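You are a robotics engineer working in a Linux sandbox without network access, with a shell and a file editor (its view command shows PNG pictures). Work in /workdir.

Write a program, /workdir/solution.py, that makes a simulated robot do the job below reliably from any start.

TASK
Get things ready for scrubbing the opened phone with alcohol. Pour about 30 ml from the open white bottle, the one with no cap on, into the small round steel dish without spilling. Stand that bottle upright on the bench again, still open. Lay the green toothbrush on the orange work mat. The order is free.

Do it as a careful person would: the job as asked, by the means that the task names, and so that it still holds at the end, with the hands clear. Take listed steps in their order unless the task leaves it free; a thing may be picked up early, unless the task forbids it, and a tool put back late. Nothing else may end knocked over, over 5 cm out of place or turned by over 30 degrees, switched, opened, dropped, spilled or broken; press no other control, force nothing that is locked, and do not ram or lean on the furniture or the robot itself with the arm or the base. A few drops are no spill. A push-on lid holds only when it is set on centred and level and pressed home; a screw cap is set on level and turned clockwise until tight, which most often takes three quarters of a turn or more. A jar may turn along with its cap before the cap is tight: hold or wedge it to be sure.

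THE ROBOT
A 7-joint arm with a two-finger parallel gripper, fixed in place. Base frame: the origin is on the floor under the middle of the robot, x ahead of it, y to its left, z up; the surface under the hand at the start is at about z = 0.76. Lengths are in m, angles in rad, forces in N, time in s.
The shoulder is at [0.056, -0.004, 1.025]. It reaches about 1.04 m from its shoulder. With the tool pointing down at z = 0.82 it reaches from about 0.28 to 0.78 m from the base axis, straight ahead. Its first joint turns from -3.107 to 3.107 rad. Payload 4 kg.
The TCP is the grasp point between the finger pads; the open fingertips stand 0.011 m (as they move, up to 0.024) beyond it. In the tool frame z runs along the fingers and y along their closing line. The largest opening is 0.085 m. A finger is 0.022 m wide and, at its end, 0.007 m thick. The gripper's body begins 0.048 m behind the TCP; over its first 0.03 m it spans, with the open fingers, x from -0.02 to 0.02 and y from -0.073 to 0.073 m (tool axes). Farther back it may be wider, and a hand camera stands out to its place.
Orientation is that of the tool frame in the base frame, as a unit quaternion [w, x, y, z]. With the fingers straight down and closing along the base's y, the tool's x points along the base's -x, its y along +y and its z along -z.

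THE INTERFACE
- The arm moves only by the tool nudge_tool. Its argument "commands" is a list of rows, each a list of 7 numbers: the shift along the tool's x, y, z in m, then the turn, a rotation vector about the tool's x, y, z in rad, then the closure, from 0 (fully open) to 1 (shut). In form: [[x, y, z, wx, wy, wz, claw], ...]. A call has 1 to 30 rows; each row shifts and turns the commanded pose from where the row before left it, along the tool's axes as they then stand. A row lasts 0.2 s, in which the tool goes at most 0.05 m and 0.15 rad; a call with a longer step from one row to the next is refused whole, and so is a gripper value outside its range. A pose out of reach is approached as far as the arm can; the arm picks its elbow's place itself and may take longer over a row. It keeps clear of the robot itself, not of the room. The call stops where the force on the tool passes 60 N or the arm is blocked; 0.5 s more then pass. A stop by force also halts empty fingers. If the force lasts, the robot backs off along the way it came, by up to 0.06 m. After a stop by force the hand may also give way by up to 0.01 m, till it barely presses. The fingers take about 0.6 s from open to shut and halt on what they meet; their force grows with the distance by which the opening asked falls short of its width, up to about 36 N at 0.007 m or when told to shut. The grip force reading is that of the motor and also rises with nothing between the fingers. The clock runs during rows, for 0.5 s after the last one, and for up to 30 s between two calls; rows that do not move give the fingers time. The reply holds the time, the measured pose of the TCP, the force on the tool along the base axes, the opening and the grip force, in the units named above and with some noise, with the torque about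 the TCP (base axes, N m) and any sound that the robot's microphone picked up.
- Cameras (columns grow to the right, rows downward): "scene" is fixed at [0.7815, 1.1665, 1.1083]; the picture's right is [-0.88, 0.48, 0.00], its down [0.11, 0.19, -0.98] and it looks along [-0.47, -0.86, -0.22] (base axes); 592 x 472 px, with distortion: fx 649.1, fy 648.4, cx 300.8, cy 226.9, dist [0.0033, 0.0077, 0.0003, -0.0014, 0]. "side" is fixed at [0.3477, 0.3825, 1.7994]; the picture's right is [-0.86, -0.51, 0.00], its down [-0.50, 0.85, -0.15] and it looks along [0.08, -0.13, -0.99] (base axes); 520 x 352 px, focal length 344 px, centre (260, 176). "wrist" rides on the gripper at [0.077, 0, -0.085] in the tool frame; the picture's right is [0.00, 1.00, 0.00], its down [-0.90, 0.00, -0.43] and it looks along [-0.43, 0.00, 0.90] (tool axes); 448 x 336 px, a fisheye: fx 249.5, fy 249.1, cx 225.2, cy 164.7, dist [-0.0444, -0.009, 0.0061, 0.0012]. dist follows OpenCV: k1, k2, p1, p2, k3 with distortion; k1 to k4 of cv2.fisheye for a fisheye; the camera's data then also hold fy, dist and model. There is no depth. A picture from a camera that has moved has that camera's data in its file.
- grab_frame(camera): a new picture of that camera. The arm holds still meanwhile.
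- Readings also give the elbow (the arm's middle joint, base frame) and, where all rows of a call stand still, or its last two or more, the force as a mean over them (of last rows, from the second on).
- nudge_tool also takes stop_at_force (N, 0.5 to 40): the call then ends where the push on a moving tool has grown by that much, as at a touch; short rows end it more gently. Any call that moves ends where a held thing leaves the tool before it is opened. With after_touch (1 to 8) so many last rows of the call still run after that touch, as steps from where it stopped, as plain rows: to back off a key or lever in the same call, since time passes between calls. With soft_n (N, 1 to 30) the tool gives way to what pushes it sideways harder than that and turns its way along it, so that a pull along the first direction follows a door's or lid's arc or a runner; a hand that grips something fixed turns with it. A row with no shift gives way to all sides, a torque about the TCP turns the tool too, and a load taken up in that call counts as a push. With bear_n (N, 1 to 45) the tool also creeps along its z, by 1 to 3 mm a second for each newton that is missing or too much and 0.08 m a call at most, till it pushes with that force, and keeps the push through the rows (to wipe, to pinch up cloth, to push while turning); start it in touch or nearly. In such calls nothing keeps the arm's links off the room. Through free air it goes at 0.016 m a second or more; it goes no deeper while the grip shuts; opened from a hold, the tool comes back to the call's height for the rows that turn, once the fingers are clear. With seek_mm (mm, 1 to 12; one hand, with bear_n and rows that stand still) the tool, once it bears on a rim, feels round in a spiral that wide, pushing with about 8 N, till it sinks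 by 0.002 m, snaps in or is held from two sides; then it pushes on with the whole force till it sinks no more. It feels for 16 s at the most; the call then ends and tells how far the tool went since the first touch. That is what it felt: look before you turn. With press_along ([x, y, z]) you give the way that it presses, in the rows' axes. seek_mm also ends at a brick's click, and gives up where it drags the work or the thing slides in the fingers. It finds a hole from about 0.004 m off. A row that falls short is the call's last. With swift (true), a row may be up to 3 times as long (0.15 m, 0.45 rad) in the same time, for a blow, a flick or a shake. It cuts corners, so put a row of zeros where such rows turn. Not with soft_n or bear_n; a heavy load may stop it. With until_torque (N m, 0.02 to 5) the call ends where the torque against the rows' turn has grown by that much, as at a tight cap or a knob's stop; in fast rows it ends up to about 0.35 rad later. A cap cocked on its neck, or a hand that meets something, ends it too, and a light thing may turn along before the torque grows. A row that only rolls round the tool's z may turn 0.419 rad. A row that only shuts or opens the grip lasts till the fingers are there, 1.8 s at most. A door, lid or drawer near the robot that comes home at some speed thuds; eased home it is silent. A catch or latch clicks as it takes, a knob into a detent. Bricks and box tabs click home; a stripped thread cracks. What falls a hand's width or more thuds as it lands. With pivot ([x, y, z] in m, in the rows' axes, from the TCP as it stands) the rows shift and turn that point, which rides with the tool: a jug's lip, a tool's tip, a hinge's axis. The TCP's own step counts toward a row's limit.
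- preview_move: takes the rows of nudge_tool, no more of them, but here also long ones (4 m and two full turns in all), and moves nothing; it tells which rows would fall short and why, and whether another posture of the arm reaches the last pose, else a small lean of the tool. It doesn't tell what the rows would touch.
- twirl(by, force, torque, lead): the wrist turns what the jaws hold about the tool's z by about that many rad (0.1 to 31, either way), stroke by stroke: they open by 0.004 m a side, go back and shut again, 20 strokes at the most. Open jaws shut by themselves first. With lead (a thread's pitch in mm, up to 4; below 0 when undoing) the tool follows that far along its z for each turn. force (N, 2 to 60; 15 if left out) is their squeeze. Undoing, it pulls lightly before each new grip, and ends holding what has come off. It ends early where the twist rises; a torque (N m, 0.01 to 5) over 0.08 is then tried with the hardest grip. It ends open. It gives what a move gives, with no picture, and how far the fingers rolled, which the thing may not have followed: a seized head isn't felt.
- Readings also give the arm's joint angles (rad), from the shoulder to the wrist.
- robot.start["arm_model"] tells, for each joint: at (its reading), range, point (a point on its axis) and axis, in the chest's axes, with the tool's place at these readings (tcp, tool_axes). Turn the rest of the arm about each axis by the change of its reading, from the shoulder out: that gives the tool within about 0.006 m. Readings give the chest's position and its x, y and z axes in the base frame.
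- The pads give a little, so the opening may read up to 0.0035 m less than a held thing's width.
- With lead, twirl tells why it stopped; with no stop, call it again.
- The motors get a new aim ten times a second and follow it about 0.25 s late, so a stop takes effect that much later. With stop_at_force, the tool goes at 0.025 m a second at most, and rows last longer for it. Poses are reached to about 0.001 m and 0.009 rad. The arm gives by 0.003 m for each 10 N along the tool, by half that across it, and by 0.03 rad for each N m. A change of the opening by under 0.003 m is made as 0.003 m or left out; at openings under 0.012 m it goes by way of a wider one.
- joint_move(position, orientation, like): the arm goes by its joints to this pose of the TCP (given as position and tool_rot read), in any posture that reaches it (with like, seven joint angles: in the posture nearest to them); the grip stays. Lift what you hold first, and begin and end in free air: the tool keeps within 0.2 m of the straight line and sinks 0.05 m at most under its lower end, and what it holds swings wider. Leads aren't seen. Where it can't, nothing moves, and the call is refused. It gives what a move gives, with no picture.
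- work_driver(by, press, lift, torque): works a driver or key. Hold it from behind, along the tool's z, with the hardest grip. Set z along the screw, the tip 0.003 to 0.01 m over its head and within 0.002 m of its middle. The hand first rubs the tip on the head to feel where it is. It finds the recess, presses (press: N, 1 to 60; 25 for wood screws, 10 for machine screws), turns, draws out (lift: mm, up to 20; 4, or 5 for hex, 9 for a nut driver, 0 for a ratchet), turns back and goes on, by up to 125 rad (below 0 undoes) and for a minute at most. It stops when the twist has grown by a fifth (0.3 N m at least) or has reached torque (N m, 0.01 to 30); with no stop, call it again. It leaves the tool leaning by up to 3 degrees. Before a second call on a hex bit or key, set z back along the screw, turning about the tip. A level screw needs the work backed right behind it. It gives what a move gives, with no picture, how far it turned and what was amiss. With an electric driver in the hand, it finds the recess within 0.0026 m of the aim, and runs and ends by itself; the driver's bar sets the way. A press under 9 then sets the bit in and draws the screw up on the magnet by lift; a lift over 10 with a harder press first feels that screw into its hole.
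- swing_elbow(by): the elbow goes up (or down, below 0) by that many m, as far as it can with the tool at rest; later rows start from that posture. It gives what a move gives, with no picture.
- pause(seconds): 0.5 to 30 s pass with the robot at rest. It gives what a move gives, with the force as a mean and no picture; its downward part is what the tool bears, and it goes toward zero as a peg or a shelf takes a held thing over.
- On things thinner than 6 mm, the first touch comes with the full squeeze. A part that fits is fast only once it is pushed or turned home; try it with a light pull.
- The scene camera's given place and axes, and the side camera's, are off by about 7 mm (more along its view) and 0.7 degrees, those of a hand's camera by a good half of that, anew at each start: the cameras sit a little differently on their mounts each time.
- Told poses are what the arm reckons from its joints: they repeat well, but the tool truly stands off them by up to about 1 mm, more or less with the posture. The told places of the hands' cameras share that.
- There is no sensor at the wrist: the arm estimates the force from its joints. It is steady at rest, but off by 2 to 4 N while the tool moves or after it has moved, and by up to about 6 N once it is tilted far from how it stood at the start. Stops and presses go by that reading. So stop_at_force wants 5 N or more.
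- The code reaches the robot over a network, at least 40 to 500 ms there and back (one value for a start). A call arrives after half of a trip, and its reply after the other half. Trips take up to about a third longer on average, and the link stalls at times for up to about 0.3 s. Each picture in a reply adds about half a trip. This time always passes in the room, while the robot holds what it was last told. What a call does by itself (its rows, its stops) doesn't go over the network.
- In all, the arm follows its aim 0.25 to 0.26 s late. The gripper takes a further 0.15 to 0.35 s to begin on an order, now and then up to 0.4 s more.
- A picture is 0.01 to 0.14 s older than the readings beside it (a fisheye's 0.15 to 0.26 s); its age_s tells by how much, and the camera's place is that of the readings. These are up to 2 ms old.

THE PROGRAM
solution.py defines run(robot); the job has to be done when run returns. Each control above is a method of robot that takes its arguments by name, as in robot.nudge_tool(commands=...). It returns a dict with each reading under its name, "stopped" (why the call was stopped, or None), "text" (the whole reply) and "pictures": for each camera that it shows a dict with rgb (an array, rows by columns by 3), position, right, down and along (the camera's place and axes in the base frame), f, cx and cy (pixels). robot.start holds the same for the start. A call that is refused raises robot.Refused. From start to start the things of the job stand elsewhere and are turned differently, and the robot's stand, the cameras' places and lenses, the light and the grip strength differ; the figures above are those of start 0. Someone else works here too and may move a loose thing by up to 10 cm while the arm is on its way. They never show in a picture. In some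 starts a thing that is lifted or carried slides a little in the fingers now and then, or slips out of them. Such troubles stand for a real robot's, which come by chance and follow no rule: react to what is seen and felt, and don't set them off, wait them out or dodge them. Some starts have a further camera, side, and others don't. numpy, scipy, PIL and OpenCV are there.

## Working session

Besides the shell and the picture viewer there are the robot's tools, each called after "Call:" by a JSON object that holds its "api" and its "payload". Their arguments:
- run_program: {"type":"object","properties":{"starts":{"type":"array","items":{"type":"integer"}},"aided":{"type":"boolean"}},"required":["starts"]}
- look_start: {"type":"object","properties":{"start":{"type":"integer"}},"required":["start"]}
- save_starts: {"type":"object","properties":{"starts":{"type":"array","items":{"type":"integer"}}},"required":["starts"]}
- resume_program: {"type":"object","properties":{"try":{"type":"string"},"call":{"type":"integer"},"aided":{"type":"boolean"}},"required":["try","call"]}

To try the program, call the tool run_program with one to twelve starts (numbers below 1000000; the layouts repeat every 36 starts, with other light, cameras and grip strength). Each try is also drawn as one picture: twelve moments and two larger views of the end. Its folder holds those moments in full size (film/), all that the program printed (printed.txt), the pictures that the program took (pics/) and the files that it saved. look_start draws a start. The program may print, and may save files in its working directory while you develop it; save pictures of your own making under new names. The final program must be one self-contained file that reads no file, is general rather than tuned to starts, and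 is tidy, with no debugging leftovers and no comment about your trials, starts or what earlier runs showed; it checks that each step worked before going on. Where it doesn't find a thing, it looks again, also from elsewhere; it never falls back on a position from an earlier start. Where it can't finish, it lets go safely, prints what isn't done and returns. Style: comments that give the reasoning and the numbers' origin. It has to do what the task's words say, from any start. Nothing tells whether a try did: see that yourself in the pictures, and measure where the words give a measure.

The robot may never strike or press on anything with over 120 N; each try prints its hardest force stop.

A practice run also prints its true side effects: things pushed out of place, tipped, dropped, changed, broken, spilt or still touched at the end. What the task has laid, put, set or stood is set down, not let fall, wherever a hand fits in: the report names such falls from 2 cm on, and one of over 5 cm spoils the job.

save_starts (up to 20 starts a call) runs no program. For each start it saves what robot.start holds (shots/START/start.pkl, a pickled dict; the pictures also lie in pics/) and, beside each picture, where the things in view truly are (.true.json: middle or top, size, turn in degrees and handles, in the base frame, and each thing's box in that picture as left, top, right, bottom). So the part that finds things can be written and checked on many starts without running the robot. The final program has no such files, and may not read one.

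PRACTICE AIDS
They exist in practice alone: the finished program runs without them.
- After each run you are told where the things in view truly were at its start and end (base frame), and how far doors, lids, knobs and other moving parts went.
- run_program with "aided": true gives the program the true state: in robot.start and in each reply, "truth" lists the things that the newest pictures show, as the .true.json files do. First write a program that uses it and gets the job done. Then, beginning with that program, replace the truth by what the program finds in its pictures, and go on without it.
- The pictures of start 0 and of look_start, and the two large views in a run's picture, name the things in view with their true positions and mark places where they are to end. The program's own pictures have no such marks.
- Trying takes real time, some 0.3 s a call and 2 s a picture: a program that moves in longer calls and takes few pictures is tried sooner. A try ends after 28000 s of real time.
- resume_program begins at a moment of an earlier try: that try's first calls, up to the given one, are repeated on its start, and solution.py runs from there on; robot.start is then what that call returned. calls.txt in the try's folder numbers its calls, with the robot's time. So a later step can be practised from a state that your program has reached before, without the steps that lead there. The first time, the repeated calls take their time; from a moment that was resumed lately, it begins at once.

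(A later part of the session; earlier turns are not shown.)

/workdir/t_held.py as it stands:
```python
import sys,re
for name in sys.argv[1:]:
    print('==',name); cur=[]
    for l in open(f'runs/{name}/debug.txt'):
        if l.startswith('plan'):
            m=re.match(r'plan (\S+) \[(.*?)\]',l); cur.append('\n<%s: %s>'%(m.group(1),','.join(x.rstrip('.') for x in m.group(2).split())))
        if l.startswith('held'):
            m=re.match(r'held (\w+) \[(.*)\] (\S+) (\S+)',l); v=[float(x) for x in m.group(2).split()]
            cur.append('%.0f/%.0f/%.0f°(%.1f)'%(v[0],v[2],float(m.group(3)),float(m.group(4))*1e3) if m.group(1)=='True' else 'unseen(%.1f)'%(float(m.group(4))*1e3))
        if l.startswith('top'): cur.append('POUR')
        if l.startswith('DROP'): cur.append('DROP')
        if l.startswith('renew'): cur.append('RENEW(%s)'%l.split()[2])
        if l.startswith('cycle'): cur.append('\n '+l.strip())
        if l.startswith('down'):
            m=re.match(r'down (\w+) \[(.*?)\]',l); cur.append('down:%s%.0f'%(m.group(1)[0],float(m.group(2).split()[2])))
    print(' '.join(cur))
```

Call:
{"api": "run_program", "payload": {"starts": [2028,2029,2030,2031,2032,2033,2034,2035]}}

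```text
start 2028: the program ran to its end; ended at 214 s after 134 calls; force stops 0; side effects: none; picture: runs/032_start2028/film.png
truly, at the start (base frame, m): alcohol refill bottle middle [0.655, 0.332, 0.817], turned 142.0 degrees; steel dish middle [0.494, 0.536, 0.771], turned 142.0 degrees; repair bench top [0.63, 0.501, 0.76], turned -45.0 degrees; cleaning toothbrush middle [0.409, 0.336, 0.766], turned -109.0 degrees; silicone work mat middle [0.285, 0.449, 0.761], turned -47.0 degrees; zoom knob middle [0.178, 0.455, 1.045], turned to 0.0 degrees (shut 0.0, open 270.0); microscope head middle [0.168, 0.525, 1.034], slid to -0.0003 (shut -0.02, open 0.02); focus knob middle [0.3, 0.608, 0.995], turned to -2.5 degrees (shut -180.0, open 180.0); charging board middle [0.339, 0.341, 0.763], turned -117.0 degrees; phone main board middle [0.289, 0.435, 0.763], turned -28.0 degrees; microscope boom middle [0.209, 0.668, 0.987], turned to -0.0 degrees (shut 0.0, open 40.0); white usb plug middle [0.098, 0.61, 1.176], turned -45.0 degrees; phone battery middle [0.239, 0.513, 0.766], turned -51.0 degrees; opened phone middle [0.227, 0.503, 0.765], turned -51.0 degrees; cotton scrap middle [0.358, 0.216, 0.761]; ring light lead middle [0.103, 0.611, 0.916]
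truly, at the end (base frame, m): alcohol refill bottle middle [0.655, 0.332, 0.817], turned 142.0 degrees; steel dish middle [0.494, 0.536, 0.771], turned 142.0 degrees; repair bench top [0.63, 0.501, 0.76], turned -45.0 degrees; cleaning toothbrush middle [0.336, 0.394, 0.767], turned -117.0 degrees; silicone work mat middle [0.285, 0.449, 0.761], turned -47.0 degrees; charging board middle [0.339, 0.341, 0.763], turned -117.0 degrees; phone main board middle [0.289, 0.435, 0.763], turned -28.0 degrees; zoom knob middle [0.178, 0.455, 1.045], turned to 0.0 degrees (shut 0.0, open 270.0); tin lid middle [0.414, 0.496, 0.77], turned -45.0 degrees; focus knob middle [0.3, 0.608, 0.995], turned to -2.5 degrees (shut -180.0, open 180.0); solder paste tin middle [0.414, 0.496, 0.766], turned -45.0 degrees; microscope head middle [0.168, 0.525, 1.034], slid to -0.0003 (shut -0.02, open 0.02); phone battery middle [0.239, 0.513, 0.766], turned -51.0 degrees; opened phone middle [0.227, 0.503, 0.765], turned -51.0 degrees; cotton scrap middle [0.358, 0.216, 0.761]; syringe plunger middle [0.474, 0.263, 0.771], slid to 0.0 (shut 0.0, open 0.019)
truly, parts that move: zoom knob turns from 0 (shut) to 270 (open) degrees: 0 at the start, 0 to 0 on the way, 0 at the end; microscope head slides from -20 (shut) to 20 (open) mm: -0.3 at the start, -0.3 to -0.3 on the way, -0.3 at the end; focus knob turns from -180 (shut) to 180 (open) degrees: -2.5 at the start, -2.5 to -2.5 on the way, -2.5 at the end; microscope boom turns from 0 (shut) to 40 (open) degrees: -0 at the start, -0 to -0 on the way, -0 at the end; syringe plunger slides from 0 (shut) to 19 (open) mm: 0 at the start, 0 to 0 on the way, 0 at the end; heating plate dial turns from 0 (shut) to 180 (open) degrees: 0 at the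 start, 0 to 0 on the way, 0 at the end; heating plate button slides from 0 (shut) to 2 (open) mm: -0 at the start, -0 to -0 on the way, -0 at the end; bottle side slides from 0 (shut) to 5 (open) mm: -0 at the start, -0 to -0 on the way, -0 at the end
Poured 30 ml into the dish; the bottle stands on the bench again.
The toothbrush lies on the mat.

start 2029: the program ran to its end; ended at 195 s after 123 calls; force stops 0; side effects: none; picture: runs/032_start2029/film.png
truly, at the start (base frame, m): alcohol refill bottle middle [0.469, 0.451, 0.817], turned 75.0 degrees; steel dish middle [0.412, 0.543, 0.771], turned 180.0 degrees; repair bench top [0.559, 0.502, 0.76], turned -45.0 degrees; cleaning toothbrush middle [0.349, 0.333, 0.766], turned -101.0 degrees; silicone work mat middle [0.215, 0.449, 0.761], turned -47.0 degrees; zoom knob middle [0.107, 0.455, 1.045], turned to 0.0 degrees (shut 0.0, open 270.0); microscope head middle [0.097, 0.525, 1.034], slid to -0.0003 (shut -0.02, open 0.02); focus knob middle [0.229, 0.608, 0.995], turned to -2.5 degrees (shut -180.0, open 180.0); charging board middle [0.268, 0.341, 0.763], turned -117.0 degrees; phone main board middle [0.218, 0.435, 0.763], turned -28.0 degrees; microscope boom middle [0.138, 0.668, 0.987], turned to -0.0 degrees (shut 0.0, open 40.0); tin lid middle [0.343, 0.496, 0.77], turned -45.0 degrees; solder paste tin middle [0.343, 0.496, 0.766], turned -45.0 degrees; spout cap middle [0.364, 0.619, 0.867], turned -45.0 degrees; phone battery middle [0.168, 0.513, 0.766], turned -51.0 degrees; opened phone middle [0.156, 0.503, 0.765], turned -51.0 degrees
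truly, at the end (base frame, m): alcohol refill bottle middle [0.469, 0.451, 0.817], turned 75.0 degrees; steel dish middle [0.412, 0.543, 0.771], turned 180.0 degrees; repair bench top [0.559, 0.502, 0.76], turned -45.0 degrees; cleaning toothbrush middle [0.266, 0.394, 0.767], turned -117.0 degrees; silicone work mat middle [0.215, 0.449, 0.761], turned -47.0 degrees; charging board middle [0.268, 0.341, 0.763], turned -117.0 degrees; phone main board middle [0.218, 0.435, 0.763], turned -28.0 degrees; zoom knob middle [0.107, 0.455, 1.045], turned to 0.0 degrees (shut 0.0, open 270.0); tin lid middle [0.343, 0.496, 0.77], turned -45.0 degrees; solder paste tin middle [0.343, 0.496, 0.766], turned -45.0 degrees; focus knob middle [0.229, 0.608, 0.995], turned to -2.5 degrees (shut -180.0, open 180.0); microscope head middle [0.097, 0.525, 1.034], slid to -0.0003 (shut -0.02, open 0.02); phone battery middle [0.168, 0.513, 0.766], turned -51.0 degrees; opened phone middle [0.156, 0.503, 0.765], turned -51.0 degrees; syringe plunger middle [0.403, 0.263, 0.771], slid to 0.0 (shut 0.0, open 0.019); spout cap middle [0.364, 0.619, 0.867], turned -45.0 degrees
truly, parts that move: zoom knob turns from 0 (shut) to 270 (open) degrees: 0 at the start, 0 to 0 on the way, 0 at the end; microscope head slides from -20 (shut) to 20 (open) mm: -0.3 at the start, -0.3 to -0.3 on the way, -0.3 at the end; focus knob turns from -180 (shut) to 180 (open) degrees: -2.5 at the start, -2.5 to -2.5 on the way, -2.5 at the end; microscope boom turns from 0 (shut) to 40 (open) degrees: -0 at the start, -0 to -0 on the way, -0 at the end; syringe plunger slides from 0 (shut) to 19 (open) mm: 0 at the start, 0 to 0 on the way, 0 at the end; heating plate dial turns from 0 (shut) to 180 (open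) degrees: 0 at the start, 0 to 0 on the way, 0 at the end; heating plate button slides from 0 (shut) to 2 (open) mm: -0 at the start, -0 to -0 on the way, -0 at the end; bottle side slides from 0 (shut) to 5 (open) mm: -0 at the start, -0 to -0 on the way, -0 at the end
Poured 32 ml into the dish; the bottle stands on the bench again.
The toothbrush lies on the mat.

start 2030: the program ran to its end; ended at 154 s after 121 calls; force stops 0; side effects: none; picture: runs/032_start2030/film.png
truly, at the start (base frame, m): alcohol refill bottle middle [0.823, -0.099, 0.817], turned 172.0 degrees; steel dish middle [0.82, 0.05, 0.771], turned -90.0 degrees; repair bench top [0.9, -0.091, 0.76], turned -90.0 degrees; cleaning toothbrush middle [0.627, -0.052, 0.766], turned -154.0 degrees; silicone work mat middle [0.619, 0.115, 0.761], turned -92.0 degrees; small display middle [0.501, -0.343, 0.761], turned -90.0 degrees; bath start button middle [0.46, -0.509, 0.81], slid to -0.0 (shut 0.0, open 0.002); large data plug middle [0.295, -0.437, 0.763], turned -90.0 degrees; button phone housing middle [0.586, -0.188, 0.763], turned -107.0 degrees; button phone board middle [0.593, -0.207, 0.768], turned -96.0 degrees; foam gasket middle [0.602, -0.15, 0.76], turned -109.0 degrees; syringe plunger middle [0.621, -0.149, 0.771], slid to 0.0 (shut 0.0, open 0.019); black data lead middle [0.253, -0.297, 0.715]; small data plug middle [0.209, -0.437, 0.763], turned -90.0 degrees; bath lid middle [0.495, -0.586, 0.848], turned to -0.0 degrees (shut 0.0, open 100.0)
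truly, at the end (base frame, m): alcohol refill bottle middle [0.822, -0.099, 0.817], turned 172.0 degrees; steel dish middle [0.82, 0.05, 0.771], turned -90.0 degrees; repair bench top [0.9, -0.091, 0.76], turned -90.0 degrees; cleaning toothbrush middle [0.615, 0.041, 0.767], turned -162.0 degrees; silicone work mat middle [0.619, 0.115, 0.761], turned -92.0 degrees; charging board middle [0.58, 0.002, 0.763], turned -162.0 degrees; zoom knob middle [0.547, 0.196, 1.045], turned to 0.0 degrees (shut 0.0, open 270.0); phone main board middle [0.611, 0.103, 0.763], turned -73.0 degrees; tin lid middle [0.743, 0.058, 0.77], turned -90.0 degrees; focus knob middle [0.742, 0.218, 0.995], turned to -2.5 degrees (shut -180.0, open 180.0); microscope head middle [0.59, 0.252, 1.034], slid to -0.0003 (shut -0.02, open 0.02); phone battery middle [0.631, 0.194, 0.766], turned -96.0 degrees; opened phone middle [0.616, 0.195, 0.765], turned -96.0 degrees; syringe plunger middle [0.621, -0.149, 0.771], slid to 0.0 (shut 0.0, open 0.019); spout cap middle [0.845, 0.13, 0.867], turned -90.0 degrees; foam gasket middle [0.602, -0.15, 0.76], turned -109.0 degrees
truly, parts that move: bath start button slides from 0 (shut) to 2 (open) mm: -0 at the start, -0 to -0 on the way, -0 at the end; syringe plunger slides from 0 (shut) to 19 (open) mm: 0 at the start, 0 to 0 on the way, 0 at the end; bath lid turns from 0 (shut) to 100 (open) degrees: -0 at the start, -0 to -0 on the way, -0 at the end; zoom knob turns from 0 (shut) to 270 (open) degrees: 0 at the start, 0 to 0 on the way, 0 at the end; microscope head slides from -20 (shut) to 20 (open) mm: -0.3 at the start, -0.3 to -0.3 on the way, -0.3 at the end; focus knob turns from -180 (shut) to 180 (open) degrees: -2.5 at the start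, -2.5 to -2.5 on the way, -2.5 at the end; heating plate dial turns from 0 (shut) to 180 (open) degrees: 0 at the start, 0 to 0 on the way, 0 at the end; heating plate button slides from 0 (shut) to 2 (open) mm: -0 at the start, -0 to -0 on the way, -0 at the end
Poured 27 ml into the dish; the bottle stands on the bench again.
The toothbrush lies on the mat.

start 2031: the program ran to its end; ended at 218 s after 166 calls; force stops 0; side effects: none; picture: runs/032_start2031/film.png
truly, at the start (base frame, m): alcohol refill bottle middle [0.68, 0.265, 0.817], turned 148.0 degrees; steel dish middle [0.359, 0.511, 0.771], turned -38.0 degrees; repair bench top [0.63, 0.431, 0.76], turned -45.0 degrees; cleaning toothbrush middle [0.409, 0.265, 0.766], turned -109.0 degrees; silicone work mat middle [0.285, 0.378, 0.761], turned -47.0 degrees; zoom knob middle [0.178, 0.384, 1.045], turned to 0.0 degrees (shut 0.0, open 270.0); microscope head middle [0.168, 0.455, 1.034], slid to -0.0003 (shut -0.02, open 0.02); focus knob middle [0.3, 0.538, 0.995], turned to -2.5 degrees (shut -180.0, open 180.0); microscope boom middle [0.209, 0.597, 0.987], turned to -0.0 degrees (shut 0.0, open 40.0); white usb plug middle [0.098, 0.539, 1.176], turned -45.0 degrees; phone main board middle [0.289, 0.364, 0.763], turned -28.0 degrees; ring light lead middle [0.103, 0.541, 0.916]; spout cap middle [0.435, 0.548, 0.867], turned -45.0 degrees; charging board middle [0.339, 0.27, 0.763], turned -117.0 degrees; phone battery middle [0.239, 0.442, 0.766], turned -51.0 degrees; opened phone middle [0.227, 0.432, 0.765], turned -51.0 degrees
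truly, at the end (base frame, m): alcohol refill bottle middle [0.681, 0.267, 0.817], turned 160.0 degrees; steel dish middle [0.359, 0.511, 0.771], turned -38.0 degrees; repair bench top [0.63, 0.431, 0.76], turned -45.0 degrees; cleaning toothbrush middle [0.336, 0.324, 0.767], turned -117.0 degrees; silicone work mat middle [0.285, 0.378, 0.761], turned -47.0 degrees; charging board middle [0.339, 0.27, 0.763], turned -117.0 degrees; phone main board middle [0.289, 0.364, 0.763], turned -28.0 degrees; zoom knob middle [0.178, 0.384, 1.045], turned to 0.0 degrees (shut 0.0, open 270.0); tin lid middle [0.414, 0.425, 0.77], turned -45.0 degrees; focus knob middle [0.3, 0.538, 0.995], turned to -2.5 degrees (shut -180.0, open 180.0); solder paste tin middle [0.414, 0.425, 0.766], turned -45.0 degrees; microscope head middle [0.168, 0.455, 1.034], slid to -0.0003 (shut -0.02, open 0.02); phone battery middle [0.239, 0.442, 0.766], turned -51.0 degrees; opened phone middle [0.227, 0.432, 0.765], turned -51.0 degrees; cotton scrap middle [0.358, 0.145, 0.761]; syringe plunger middle [0.474, 0.192, 0.771], slid to 0.0 (shut 0.0, open 0.019)
truly, parts that move: zoom knob turns from 0 (shut) to 270 (open) degrees: 0 at the start, 0 to 0 on the way, 0 at the end; microscope head slides from -20 (shut) to 20 (open) mm: -0.3 at the start, -0.3 to -0.3 on the way, -0.3 at the end; focus knob turns from -180 (shut) to 180 (open) degrees: -2.5 at the start, -2.5 to -2.5 on the way, -2.5 at the end; microscope boom turns from 0 (shut) to 40 (open) degrees: -0 at the start, -0 to -0 on the way, -0 at the end; syringe plunger slides from 0 (shut) to 19 (open) mm: 0 at the start, 0 to 0 on the way, 0 at the end; heating plate dial turns from 0 (shut) to 180 (open) degrees: 0 at the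 start, 0 to 0 on the way, 0 at the end; heating plate button slides from 0 (shut) to 2 (open) mm: -0 at the start, -0 to -0 on the way, -0 at the end; bottle side slides from 0 (shut) to 5 (open) mm: -0 at the start, -0 to -0 on the way, -0 at the end
Poured 31 ml into the dish; the bottle stands on the bench again.
The toothbrush lies on the mat.

start 2032: the program ran to its end; ended at 170 s after 118 calls; force stops 0; side effects: none; picture: runs/032_start2032/film.png
truly, at the start (base frame, m): alcohol refill bottle middle [0.682, 0.42, 0.817], turned -54.0 degrees; steel dish middle [0.58, 0.509, 0.771], turned -45.0 degrees; repair bench top [0.736, 0.466, 0.76], turned -45.0 degrees; cleaning toothbrush middle [0.515, 0.301, 0.766], turned -109.0 degrees; silicone work mat middle [0.391, 0.414, 0.761], turned -47.0 degrees; zoom knob middle [0.283, 0.419, 1.045], turned to 0.0 degrees (shut 0.0, open 270.0); microscope head middle [0.274, 0.49, 1.034], slid to -0.0003 (shut -0.02, open 0.02); white usb plug middle [0.121, 0.506, 1.176], turned -45.0 degrees; short white charging lead middle [0.113, 0.5, 0.88]; ring light lead middle [0.209, 0.576, 0.916]; focus knob middle [0.405, 0.573, 0.995], turned to -2.5 degrees (shut -180.0, open 180.0); red charging lead middle [0.164, 0.509, 0.838]; long white charging lead middle [0.171, 0.513, 0.832]; microscope boom middle [0.315, 0.633, 0.987], turned to -0.0 degrees (shut 0.0, open 40.0); cream charging lead middle [0.147, 0.502, 0.806]; phone main board middle [0.395, 0.399, 0.763], turned -28.0 degrees
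truly, at the end (base frame, m): alcohol refill bottle middle [0.683, 0.42, 0.817], turned -53.0 degrees; steel dish middle [0.58, 0.509, 0.771], turned -45.0 degrees; repair bench top [0.736, 0.466, 0.76], turned -45.0 degrees; cleaning toothbrush middle [0.442, 0.358, 0.767], turned -117.0 degrees; silicone work mat middle [0.391, 0.414, 0.761], turned -47.0 degrees; charging board middle [0.444, 0.306, 0.763], turned -117.0 degrees; phone main board middle [0.395, 0.399, 0.763], turned -28.0 degrees; zoom knob middle [0.283, 0.419, 1.045], turned to 0.0 degrees (shut 0.0, open 270.0); tin lid middle [0.52, 0.461, 0.77], turned -45.0 degrees; focus knob middle [0.405, 0.573, 0.995], turned to -2.5 degrees (shut -180.0, open 180.0); solder paste tin middle [0.52, 0.461, 0.766], turned -45.0 degrees; microscope head middle [0.274, 0.49, 1.034], slid to -0.0003 (shut -0.02, open 0.02); phone battery middle [0.345, 0.478, 0.766], turned -51.0 degrees; opened phone middle [0.333, 0.467, 0.765], turned -51.0 degrees; cotton scrap middle [0.464, 0.181, 0.761]; syringe plunger middle [0.579, 0.228, 0.771], slid to 0.0 (shut 0.0, open 0.019)
truly, parts that move: zoom knob turns from 0 (shut) to 270 (open) degrees: 0 at the start, 0 to 0 on the way, 0 at the end; microscope head slides from -20 (shut) to 20 (open) mm: -0.3 at the start, -0.3 to -0.3 on the way, -0.3 at the end; focus knob turns from -180 (shut) to 180 (open) degrees: -2.5 at the start, -2.5 to -2.5 on the way, -2.5 at the end; microscope boom turns from 0 (shut) to 40 (open) degrees: -0 at the start, -0 to -0 on the way, -0 at the end; syringe plunger slides from 0 (shut) to 19 (open) mm: 0 at the start, 0 to 0 on the way, 0 at the end; heating plate dial turns from 0 (shut) to 180 (open) degrees: 0 at the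 start, 0 to 0 on the way, 0 at the end; bottle side slides from 0 (shut) to 5 (open) mm: -0 at the start, -0 to -0 on the way, -0 at the end
Poured 33 ml into the dish; the bottle stands on the bench again.
The toothbrush lies on the mat.

start 2033: the program ran to its end; ended at 173 s after 129 calls; force stops 0; side effects: none; picture: runs/032_start2033/film.png
truly, at the start (base frame, m): alcohol refill bottle middle [0.711, 0.431, 0.817], turned 55.0 degrees; steel dish middle [0.58, 0.58, 0.771], turned -45.0 degrees; repair bench top [0.736, 0.537, 0.76], turned -45.0 degrees; cleaning toothbrush middle [0.515, 0.371, 0.766], turned -109.0 degrees; silicone work mat middle [0.392, 0.484, 0.761], turned -47.0 degrees; zoom knob middle [0.284, 0.49, 1.045], turned to 0.0 degrees (shut 0.0, open 270.0); microscope head middle [0.274, 0.561, 1.034], slid to -0.0003 (shut -0.02, open 0.02); red usb plug middle [0.188, 0.629, 1.176], turned -45.0 degrees; focus knob middle [0.406, 0.644, 0.995], turned to -2.5 degrees (shut -180.0, open 180.0); white usb plug middle [0.204, 0.645, 1.176], turned -45.0 degrees; charging board middle [0.445, 0.376, 0.763], turned -117.0 degrees; phone main board middle [0.395, 0.47, 0.763], turned -28.0 degrees; short white charging lead middle [0.113, 0.57, 0.88]; ring light lead middle [0.209, 0.647, 0.916]; red charging lead middle [0.164, 0.58, 0.838]; cotton scrap middle [0.464, 0.251, 0.761]
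truly, at the end (base frame, m): alcohol refill bottle middle [0.711, 0.431, 0.817], turned 54.0 degrees; steel dish middle [0.58, 0.58, 0.771], turned -45.0 degrees; repair bench top [0.736, 0.537, 0.76], turned -45.0 degrees; cleaning toothbrush middle [0.44, 0.427, 0.767], turned -117.0 degrees; silicone work mat middle [0.392, 0.484, 0.761], turned -47.0 degrees; charging board middle [0.445, 0.376, 0.763], turned -117.0 degrees; phone main board middle [0.395, 0.47, 0.763], turned -28.0 degrees; zoom knob middle [0.284, 0.49, 1.045], turned to 0.0 degrees (shut 0.0, open 270.0); tin lid middle [0.52, 0.531, 0.77], turned -45.0 degrees; focus knob middle [0.406, 0.644, 0.995], turned to -2.5 degrees (shut -180.0, open 180.0); solder paste tin middle [0.52, 0.531, 0.766], turned -45.0 degrees; microscope head middle [0.274, 0.561, 1.034], slid to -0.0003 (shut -0.02, open 0.02); phone battery middle [0.345, 0.548, 0.766], turned -51.0 degrees; opened phone middle [0.333, 0.538, 0.765], turned -51.0 degrees; cotton scrap middle [0.464, 0.251, 0.761]; syringe plunger middle [0.58, 0.298, 0.771], slid to 0.0 (shut 0.0, open 0.019)
truly, parts that move: zoom knob turns from 0 (shut) to 270 (open) degrees: 0 at the start, 0 to 0 on the way, 0 at the end; microscope head slides from -20 (shut) to 20 (open) mm: -0.3 at the start, -0.3 to -0.3 on the way, -0.3 at the end; focus knob turns from -180 (shut) to 180 (open) degrees: -2.5 at the start, -2.5 to -2.5 on the way, -2.5 at the end; syringe plunger slides from 0 (shut) to 19 (open) mm: 0 at the start, 0 to 0 on the way, 0 at the end; heating plate dial turns from 0 (shut) to 180 (open) degrees: 0 at the start, 0 to 0 on the way, 0 at the end; heating plate button slides from 0 (shut) to 2 (open) mm: -0 at the start,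 -0 to -0 on the way, -0 at the end; bottle side slides from 0 (shut) to 5 (open) mm: -0 at the start, -0 to -0 on the way, -0 at the end
Not done as asked: 37 ml went into the dish. The bottle stands on the bench again.
The toothbrush lies on the mat.

start 2034: the program ran to its end; ended at 235 s after 174 calls; force stops 0; side effects: none; picture: runs/032_start2034/film.png
truly, at the start (base frame, m): alcohol refill bottle middle [0.59, 0.498, 0.817], turned -102.0 degrees; steel dish middle [0.481, 0.62, 0.771], turned 31.0 degrees; repair bench top [0.63, 0.572, 0.76], turned -45.0 degrees; cleaning toothbrush middle [0.409, 0.407, 0.766], turned -109.0 degrees; silicone work mat middle [0.285, 0.52, 0.761], turned -47.0 degrees; zoom knob middle [0.177, 0.525, 1.045], turned to 0.0 degrees (shut 0.0, open 270.0); microscope head middle [0.168, 0.596, 1.034], slid to -0.0003 (shut -0.02, open 0.02); white usb plug middle [0.015, 0.612, 1.176], turned -45.0 degrees; cream usb plug middle [0.049, 0.631, 1.176], turned -45.0 degrees; red usb plug middle [0.082, 0.665, 1.176], turned -45.0 degrees; white usb plug middle [0.097, 0.68, 1.176], turned -45.0 degrees; focus knob middle [0.299, 0.679, 0.995], turned to -2.5 degrees (shut -180.0, open 180.0); short white charging lead middle [0.007, 0.606, 0.88]; charging board middle [0.338, 0.412, 0.763], turned -117.0 degrees; ring light lead middle [0.103, 0.682, 0.916]; cotton scrap middle [0.358, 0.287, 0.761]
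truly, at the end (base frame, m): alcohol refill bottle middle [0.589, 0.497, 0.817], turned -101.0 degrees; steel dish middle [0.481, 0.62, 0.771], turned 31.0 degrees; repair bench top [0.63, 0.572, 0.76], turned -45.0 degrees; cleaning toothbrush middle [0.334, 0.464, 0.767], turned -117.0 degrees; silicone work mat middle [0.285, 0.52, 0.761], turned -47.0 degrees; charging board middle [0.338, 0.412, 0.763], turned -117.0 degrees; phone main board middle [0.288, 0.505, 0.763], turned -28.0 degrees; zoom knob middle [0.177, 0.525, 1.045], turned to 0.0 degrees (shut 0.0, open 270.0); tin lid middle [0.414, 0.567, 0.77], turned -45.0 degrees; focus knob middle [0.299, 0.679, 0.995], turned to -2.5 degrees (shut -180.0, open 180.0); solder paste tin middle [0.414, 0.567, 0.766], turned -45.0 degrees; microscope head middle [0.168, 0.596, 1.034], slid to -0.0003 (shut -0.02, open 0.02); phone battery middle [0.239, 0.584, 0.766], turned -51.0 degrees; opened phone middle [0.227, 0.573, 0.765], turned -51.0 degrees; cotton scrap middle [0.358, 0.287, 0.761]; syringe plunger middle [0.473, 0.334, 0.771], slid to 0.0 (shut 0.0, open 0.019)
truly, parts that move: zoom knob turns from 0 (shut) to 270 (open) degrees: 0 at the start, 0 to 0 on the way, 0 at the end; microscope head slides from -20 (shut) to 20 (open) mm: -0.3 at the start, -0.3 to -0.3 on the way, -0.3 at the end; focus knob turns from -180 (shut) to 180 (open) degrees: -2.5 at the start, -2.5 to -2.5 on the way, -2.5 at the end; syringe plunger slides from 0 (shut) to 19 (open) mm: 0 at the start, 0 to 0 on the way, 0 at the end; heating plate dial turns from 0 (shut) to 180 (open) degrees: 0 at the start, 0 to 0 on the way, 0 at the end; heating plate button slides from 0 (shut) to 2 (open) mm: -0 at the start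, -0 to -0 on the way, -0 at the end; bottle side slides from 0 (shut) to 5 (open) mm: -0 at the start, -0 to -0 on the way, -0 at the end
The bottle has slid in the fingers; it is set down and taken anew.
The bottle has slid in the fingers; it is set down and taken anew.
Poured 31 ml into the dish; the bottle stands on the bench again.
The toothbrush lies on the mat.

start 2035: the program ran to its end; ended at 207 s after 118 calls; force stops 0; side effects: none; picture: runs/032_start2035/film.png
truly, at the start (base frame, m): alcohol refill bottle middle [0.505, 0.506, 0.817], turned -160.0 degrees; steel dish middle [0.438, 0.58, 0.771], turned -45.0 degrees; repair bench top [0.595, 0.537, 0.76], turned -45.0 degrees; cleaning toothbrush middle [0.374, 0.371, 0.766], turned -109.0 degrees; silicone work mat middle [0.25, 0.484, 0.761], turned -47.0 degrees; zoom knob middle [0.142, 0.49, 1.045], turned to 0.0 degrees (shut 0.0, open 270.0); microscope head middle [0.133, 0.561, 1.034], slid to -0.0003 (shut -0.02, open 0.02); focus knob middle [0.264, 0.644, 0.995], turned to -2.5 degrees (shut -180.0, open 180.0); charging board middle [0.303, 0.376, 0.763], turned -117.0 degrees; phone main board middle [0.253, 0.47, 0.763], turned -28.0 degrees; cream usb plug middle [0.013, 0.596, 1.176], turned -45.0 degrees; red usb plug middle [0.047, 0.629, 1.176], turned -45.0 degrees; microscope boom middle [0.174, 0.703, 0.987], turned to -0.0 degrees (shut 0.0, open 40.0); white usb plug middle [0.062, 0.645, 1.176], turned -45.0 degrees; white usb plug middle [-0.02, 0.577, 1.176], turned -45.0 degrees; opened phone middle [0.192, 0.538, 0.765], turned -51.0 degrees
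truly, at the end (base frame, m): alcohol refill bottle middle [0.506, 0.505, 0.817], turned -164.0 degrees; steel dish middle [0.438, 0.58, 0.771], turned -45.0 degrees; repair bench top [0.595, 0.537, 0.76], turned -45.0 degrees; cleaning toothbrush middle [0.299, 0.429, 0.767], turned -117.0 degrees; silicone work mat middle [0.25, 0.484, 0.761], turned -47.0 degrees; charging board middle [0.303, 0.376, 0.763], turned -117.0 degrees; phone main board middle [0.253, 0.47, 0.763], turned -28.0 degrees; zoom knob middle [0.142, 0.49, 1.045], turned to 0.0 degrees (shut 0.0, open 270.0); tin lid middle [0.379, 0.531, 0.77], turned -45.0 degrees; focus knob middle [0.264, 0.644, 0.995], turned to -2.5 degrees (shut -180.0, open 180.0); microscope head middle [0.133, 0.561, 1.034], slid to -0.0003 (shut -0.02, open 0.02); phone battery middle [0.203, 0.548, 0.766], turned -51.0 degrees; opened phone middle [0.192, 0.538, 0.765], turned -51.0 degrees; syringe plunger middle [0.438, 0.298, 0.771], slid to 0.0 (shut 0.0, open 0.019); spout cap middle [0.4, 0.654, 0.867], turned -45.0 degrees; foam gasket middle [0.426, 0.284, 0.76], turned -64.0 degrees
truly, parts that move: zoom knob turns from 0 (shut) to 270 (open) degrees: 0 at the start, 0 to 0 on the way, 0 at the end; microscope head slides from -20 (shut) to 20 (open) mm: -0.3 at the start, -0.3 to -0.3 on the way, -0.3 at the end; focus knob turns from -180 (shut) to 180 (open) degrees: -2.5 at the start, -2.5 to -2.5 on the way, -2.5 at the end; microscope boom turns from 0 (shut) to 40 (open) degrees: -0 at the start, -0 to -0 on the way, -0 at the end; syringe plunger slides from 0 (shut) to 19 (open) mm: 0 at the start, 0 to 0 on the way, 0 at the end; heating plate dial turns from 0 (shut) to 180 (open) degrees: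 0 at the start, 0 to 0 on the way, 0 at the end; heating plate button slides from 0 (shut) to 2 (open) mm: -0 at the start, -0 to -0 on the way, -0 at the end; bottle side slides from 0 (shut) to 5 (open) mm: -0 at the start, -0 to -0 on the way, -0 at the end
Poured 31 ml into the dish; the bottle stands on the bench again.
The toothbrush lies on the mat.
```

```bash
cd /workdir && python t_amt.py 31 2>&1 | tail -40; python t_held.py 032_start2033 2>&1 | tail -60
```

```text
031_start2020 hold 30.0 side -1.0 before 103.9 top 87.41 after 75.3 err -1.4 y -0.3 pitch 30.2->30.5 gap 0.0529 0.0529
031_start2021 hold 30.0 side 1.0 before 84.7 top 91.27 after 54.8 err -0.1 y 1.4 pitch 30.0->29.9 gap 0.0536 0.0536
031_start2022 hold 30.0 side -1.0 before 106.7 top 86.86 after 76.3 err +0.4 y -0.7 pitch 29.9->30.0 gap 0.0513 0.0513
031_start2023 hold 30.0 side 1.0 before 88.2 top 90.56 after 60.1 err -1.9 y -1.3 pitch 30.2->30.2 gap 0.0516 0.0516
031_start2024 hold 30.0 side -1.0 before 95.8 top 89.04 after 65.2 err +0.7 y -0.7 pitch 29.8->30.0 gap 0.0531 0.0531
031_start2025 hold 30.0 side -1.0 before 110.0 top 86.20 after 81.4 err -1.4 y -0.2 pitch 30.1->30.9 gap 0.0538 0.0538
031_start2026 hold 30.0 side -1.0 before 98.6 top 88.48 after 70.2 err -1.6 y -0.6 pitch 29.8->29.9 gap 0.0512 0.0512
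031_start2027 hold 30.0 side -1.0 before 83.9 top 91.42 after 55.5 err -1.6 y 0.2 pitch 30.0->30.0 gap 0.0536 0.0536
032_start2028 hold 30.0 side -1.0 before 89.7 top 90.25 after 60.1 err -0.4 y -1.2 pitch 29.6->29.4 gap 0.0536 0.0536
032_start2029 hold 30.0 side -1.0 before 86.2 top 90.96 after 54.3 err +1.9 y -0.3 pitch 30.3->30.3 gap 0.0536 0.0536
032_start2030 hold 30.0 side -1.0 before 104.2 top 87.36 after 77.1 err -2.9 y -1.3 pitch 29.8->29.9 gap 0.0512 0.0512
032_start2031 hold 20.0 side 1.0 before 106.5 top 86.91 after 75.3 err +1.2 y 1.3 pitch 20.4->20.5 gap 0.0528 0.0528
032_start2032 hold 30.0 side -1.0 before 91.8 top 89.85 after 58.6 err +3.2 y -0.5 pitch 29.9->29.6 gap 0.0527 0.0527
032_start2033 hold 30.0 side -1.0 before 84.9 top 91.22 after 47.7 err +7.2 y 0.6 pitch 29.9->24.9 gap 0.0512 0.0512
032_start2034 hold 30.0 side -1.0 before 84.9 top 91.22 after 54.0 err +0.9 y -0.1 pitch 30.1->29.7 gap 0.0511 0.0511
032_start2035 hold 30.0 side -1.0 before 98.4 top 88.53 after 66.9 err +1.4 y -0.5 pitch 29.8->29.8 gap 0.0528 0.0528
== 032_start2033

<0.0218: -25,-10,30> 58/-33/30°(51.2) 58/-33/30°(51.2) 58/-34/30°(51.2) 58/-33/30°(51.2) 58/-33/30°(51.2) 58/-33/30°(51.2) 58/-33/30°(51.2) 59/-33/30°(51.2) 59/-34/30°(51.2) POUR 61/-33/25°(51.2) 61/-33/25°(51.2) 58/-35/26°(51.2) 58/-34/27°(51.2) 58/-35/27°(51.2) 58/-35/26°(51.2) 51/-38/28°(50.8) down:F0 51/-38/28°(50.8)
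```

```bash
cd /workdir && cat src/50_bottle.py
```

```text
# ---------------------------------------------------------------- poses with the bottle

# With the tool pitched so and at these heights on the bottle's axis, the hand camera's line of sight runs down
# the neck to the far wall, over the levels of a bottle that is a third to two thirds full.
PEEK_PITCH, PEEK_HEIGHTS = np.radians(35), (0.068, 0.08, 0.06)
# 9 mm to spare on each side of the bottle, and slimmer between its neighbours than fully open.
BOTTLE_OPENING = 0.072
# The bottle's foot passes over the tin (0.013 m) and the dish's rim. Should it slide down to the bench from
# there, part of each pad is still on its straight wall.
CARRY_HEIGHT = 0.026
# The longest way between two looks at the held bottle. With its foot dragging for that far it leans by 26
# degrees at the most, and rights itself from up to 40.
LEG = 0.04
# With flat fingers the tipped bottle lies on the lower pad, so its weight hardly pulls it out of the grip.
# At this pitch the lower knuckle still stays 0.02 m over the bench.
POUR_PITCH = np.radians(20)


class Hold:
    """How the bottle sits in a side grip: upright when the fingers are at `pitch`. `up` and `mouth` are its axis
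    and the centre of its rim in the tool frame; the latter is given, or follows from the TCP's height on it."""

    def __init__(self, pitch, height=None, mouth=None):
        self.pitch = pitch
        self.up = np.array([np.cos(pitch), 0, -np.sin(pitch)])
        self.mouth = (BOTTLE_HEIGHT - height) * self.up if mouth is None else mouth
        self.spheres = np.array([(*(self.mouth + (h - BOTTLE_HEIGHT) * self.up), r)
                                 for h, r in ((0.024, 0.029), (0.047, 0.029), (0.07, 0.029), (0.104, 0.017))])


# The first keeps the hand 0.03 m over the bench and its clutter. The flatter one, with 0.017 m, takes less
# room when pouring beside the microscope.
HOLDS = (Hold(np.radians(30), 0.048), Hold(np.radians(20), 0.056))


def peek_pose(bottle, heading, height=PEEK_HEIGHTS[0]):
    return flat(bottle) + (BENCH_Z + height) * UP, hand_axes(heading, PEEK_PITCH)


def way_in(bottle, heading):
    """The poses before the peek, with the fingertips 0.02 m short of the bottle: high enough to come to by
    the joints, then 0.01 m higher than its mouth, then in line with the peek."""
    place, axes = peek_pose(bottle, heading)
    return [raised((place - 0.07 * axes[:, 2], axes), height) for height in (0.11, 0.035, 0)]


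def grasp_pose(bottle, heading, hold):
    axes = hand_axes(heading, hold.pitch)
    return flat(bottle) + (BENCH_Z + BOTTLE_HEIGHT) * UP - axes @ hold.mouth, axes


def pour_pose(dish, hold, way, tilt):
    """The pose that tilts the bottle by `tilt` toward the dish. The tilt comes from a roll about the fingers, so
    that the arm barely moves; `way` is the fingers' heading and the side to roll to (1 is right)."""
    heading, side = way
    pitch = hold.pitch + (POUR_PITCH - hold.pitch) * min(1, tilt / np.radians(60))
    # The bottle's axis is hold.up; its upward part after pitch and roll has to be cos(tilt).
    cos_roll = (np.cos(tilt) - np.sin(hold.pitch) * np.sin(pitch)) / (np.cos(hold.pitch) * np.cos(pitch))
    axes = hand_axes(heading, pitch) @ turn([0, 0, side * np.arccos(np.clip(cos_roll, -1, 1))])
    toward = unit(flat(axes @ hold.up)) if tilt > 0.01 else side * axes[:, 1]
    # The lip starts beside the dish and is over it from 26 degrees on. It ends 5 mm short of the centre, as
    # the stream arcs forward, and 30 mm over the rim, which the bottle's belly then clears by 16 mm.
    short = 0.005 + 0.05 * (1 - np.sin(tilt))
    # The foot's low edge rises by 0.01 m meanwhile, for the lower knuckle's sake.
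    height = CARRY_HEIGHT + BOTTLE_HEIGHT * np.cos(tilt) + (BOTTLE_RADIUS - NECK_RADIUS + 0.01) * np.sin(tilt)
    lip = flat(dish) - short * toward + (BENCH_Z + max(height, DISH_HEIGHT + 0.03)) * UP
    return lip - NECK_RADIUS * (toward * np.cos(tilt) - UP * np.sin(tilt)) - axes @ hold.mouth, axes


class Route:
    """The bottle's way through `room`, planned for `hold`, in stages: from just over its place to where it is
    ready to be tipped to the tilt `top` (degrees) over the dish. Up to stage `legs` it is upright."""

    def __init__(self, room, hold, bottle, heading, dish, way, top):
        self.room, self.hold, self.bottle, self.heading = room, hold, bottle, heading
        self.dish, self.way, self.top = dish, way, top
        self.legs = int(np.linalg.norm(flat(pour_pose(dish, hold, way, 0)[0] - bottle)) / LEG) + 1
        # 20 degrees short of the top nothing flows yet, and the dish is in view beside the bottle.
        # Between tilts under 26 degrees apart, a straight way stays within 2 mm of the arc.
        self.tilts = np.radians(np.linspace(0, top - 20, 4))

    def poses(self, hold):
        """The hand's pose at each stage, with the bottle sitting so."""
        start = raised(grasp_pose(self.bottle, self.heading, hold), CARRY_HEIGHT)
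        upright, *tilted = (pour_pose(self.dish, hold, self.way, tilt) for tilt in self.tilts)
        return [start, *between(start, upright, self.legs), *tilted]


def plan_pour(chain, room, bottle, dish, hold):
    """(score, (heading of the grasp, way of the pour), posture to begin in). Grasps and pours are ranked
    apart first, and the best of each are then tried together with the carry between them."""
    def fetch(heading):
        down, grasp = way_in(bottle, heading), grasp_pose(bottle, heading, hold)
        return [*down, *between(down[-1], peek_pose(bottle, heading), 2), grasp, raised(grasp, CARRY_HEIGHT)]

    def tip(way):
        return [pour_pose(dish, hold, way, tilt) for tilt in np.radians([0, 16, 32, 48, 64, 79, 94])]

    empty, holding = hand_spheres(BOTTLE_OPENING), np.r_[hand_spheres(2 * BOTTLE_RADIUS), hold.spheres]
    fetching, carrying, tipping = [empty] * 6 + [holding], [holding] * 7, [holding] * 7
    headings = list(room.bench.heading + np.radians(np.arange(-60, 136, 5)))
    ways = list(itertools.product(headings, (-1, 1)))
    fetches = {heading: fetch(heading) for _, heading, _ in rank(chain, room, headings, fetch, fetching)[:16]}
    tips = {way: tip(way) for _, way, _ in rank(chain, room, ways, tip, tipping)[:16]}

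    def whole(choice):
        before, after = fetches[choice[0]], tips[choice[1]]
        return before + between(before[-1], after[0], len(carrying) + 1)[:-1] + after

    return rank(chain, room, list(itertools.product(fetches, tips)), whole, fetching + carrying + tipping)[0]


def pour_angle(keep, amount):
    """The tilt (degrees) that pours `amount` ml and leaves `keep` ml in the bottle. The liquid's surface, 0.05 m wide
    and 0.105 m long, swings about the lip, which makes 5 ml a degree. Gauged by the level, the shoulder holds back
    60 ml at 89 degrees, and a fifth of the amount stays behind as well, since the flow is cut off before it ends."""
    return np.clip(89 - (keep - 60 - amount / 5) / 5, 78, 98)
```

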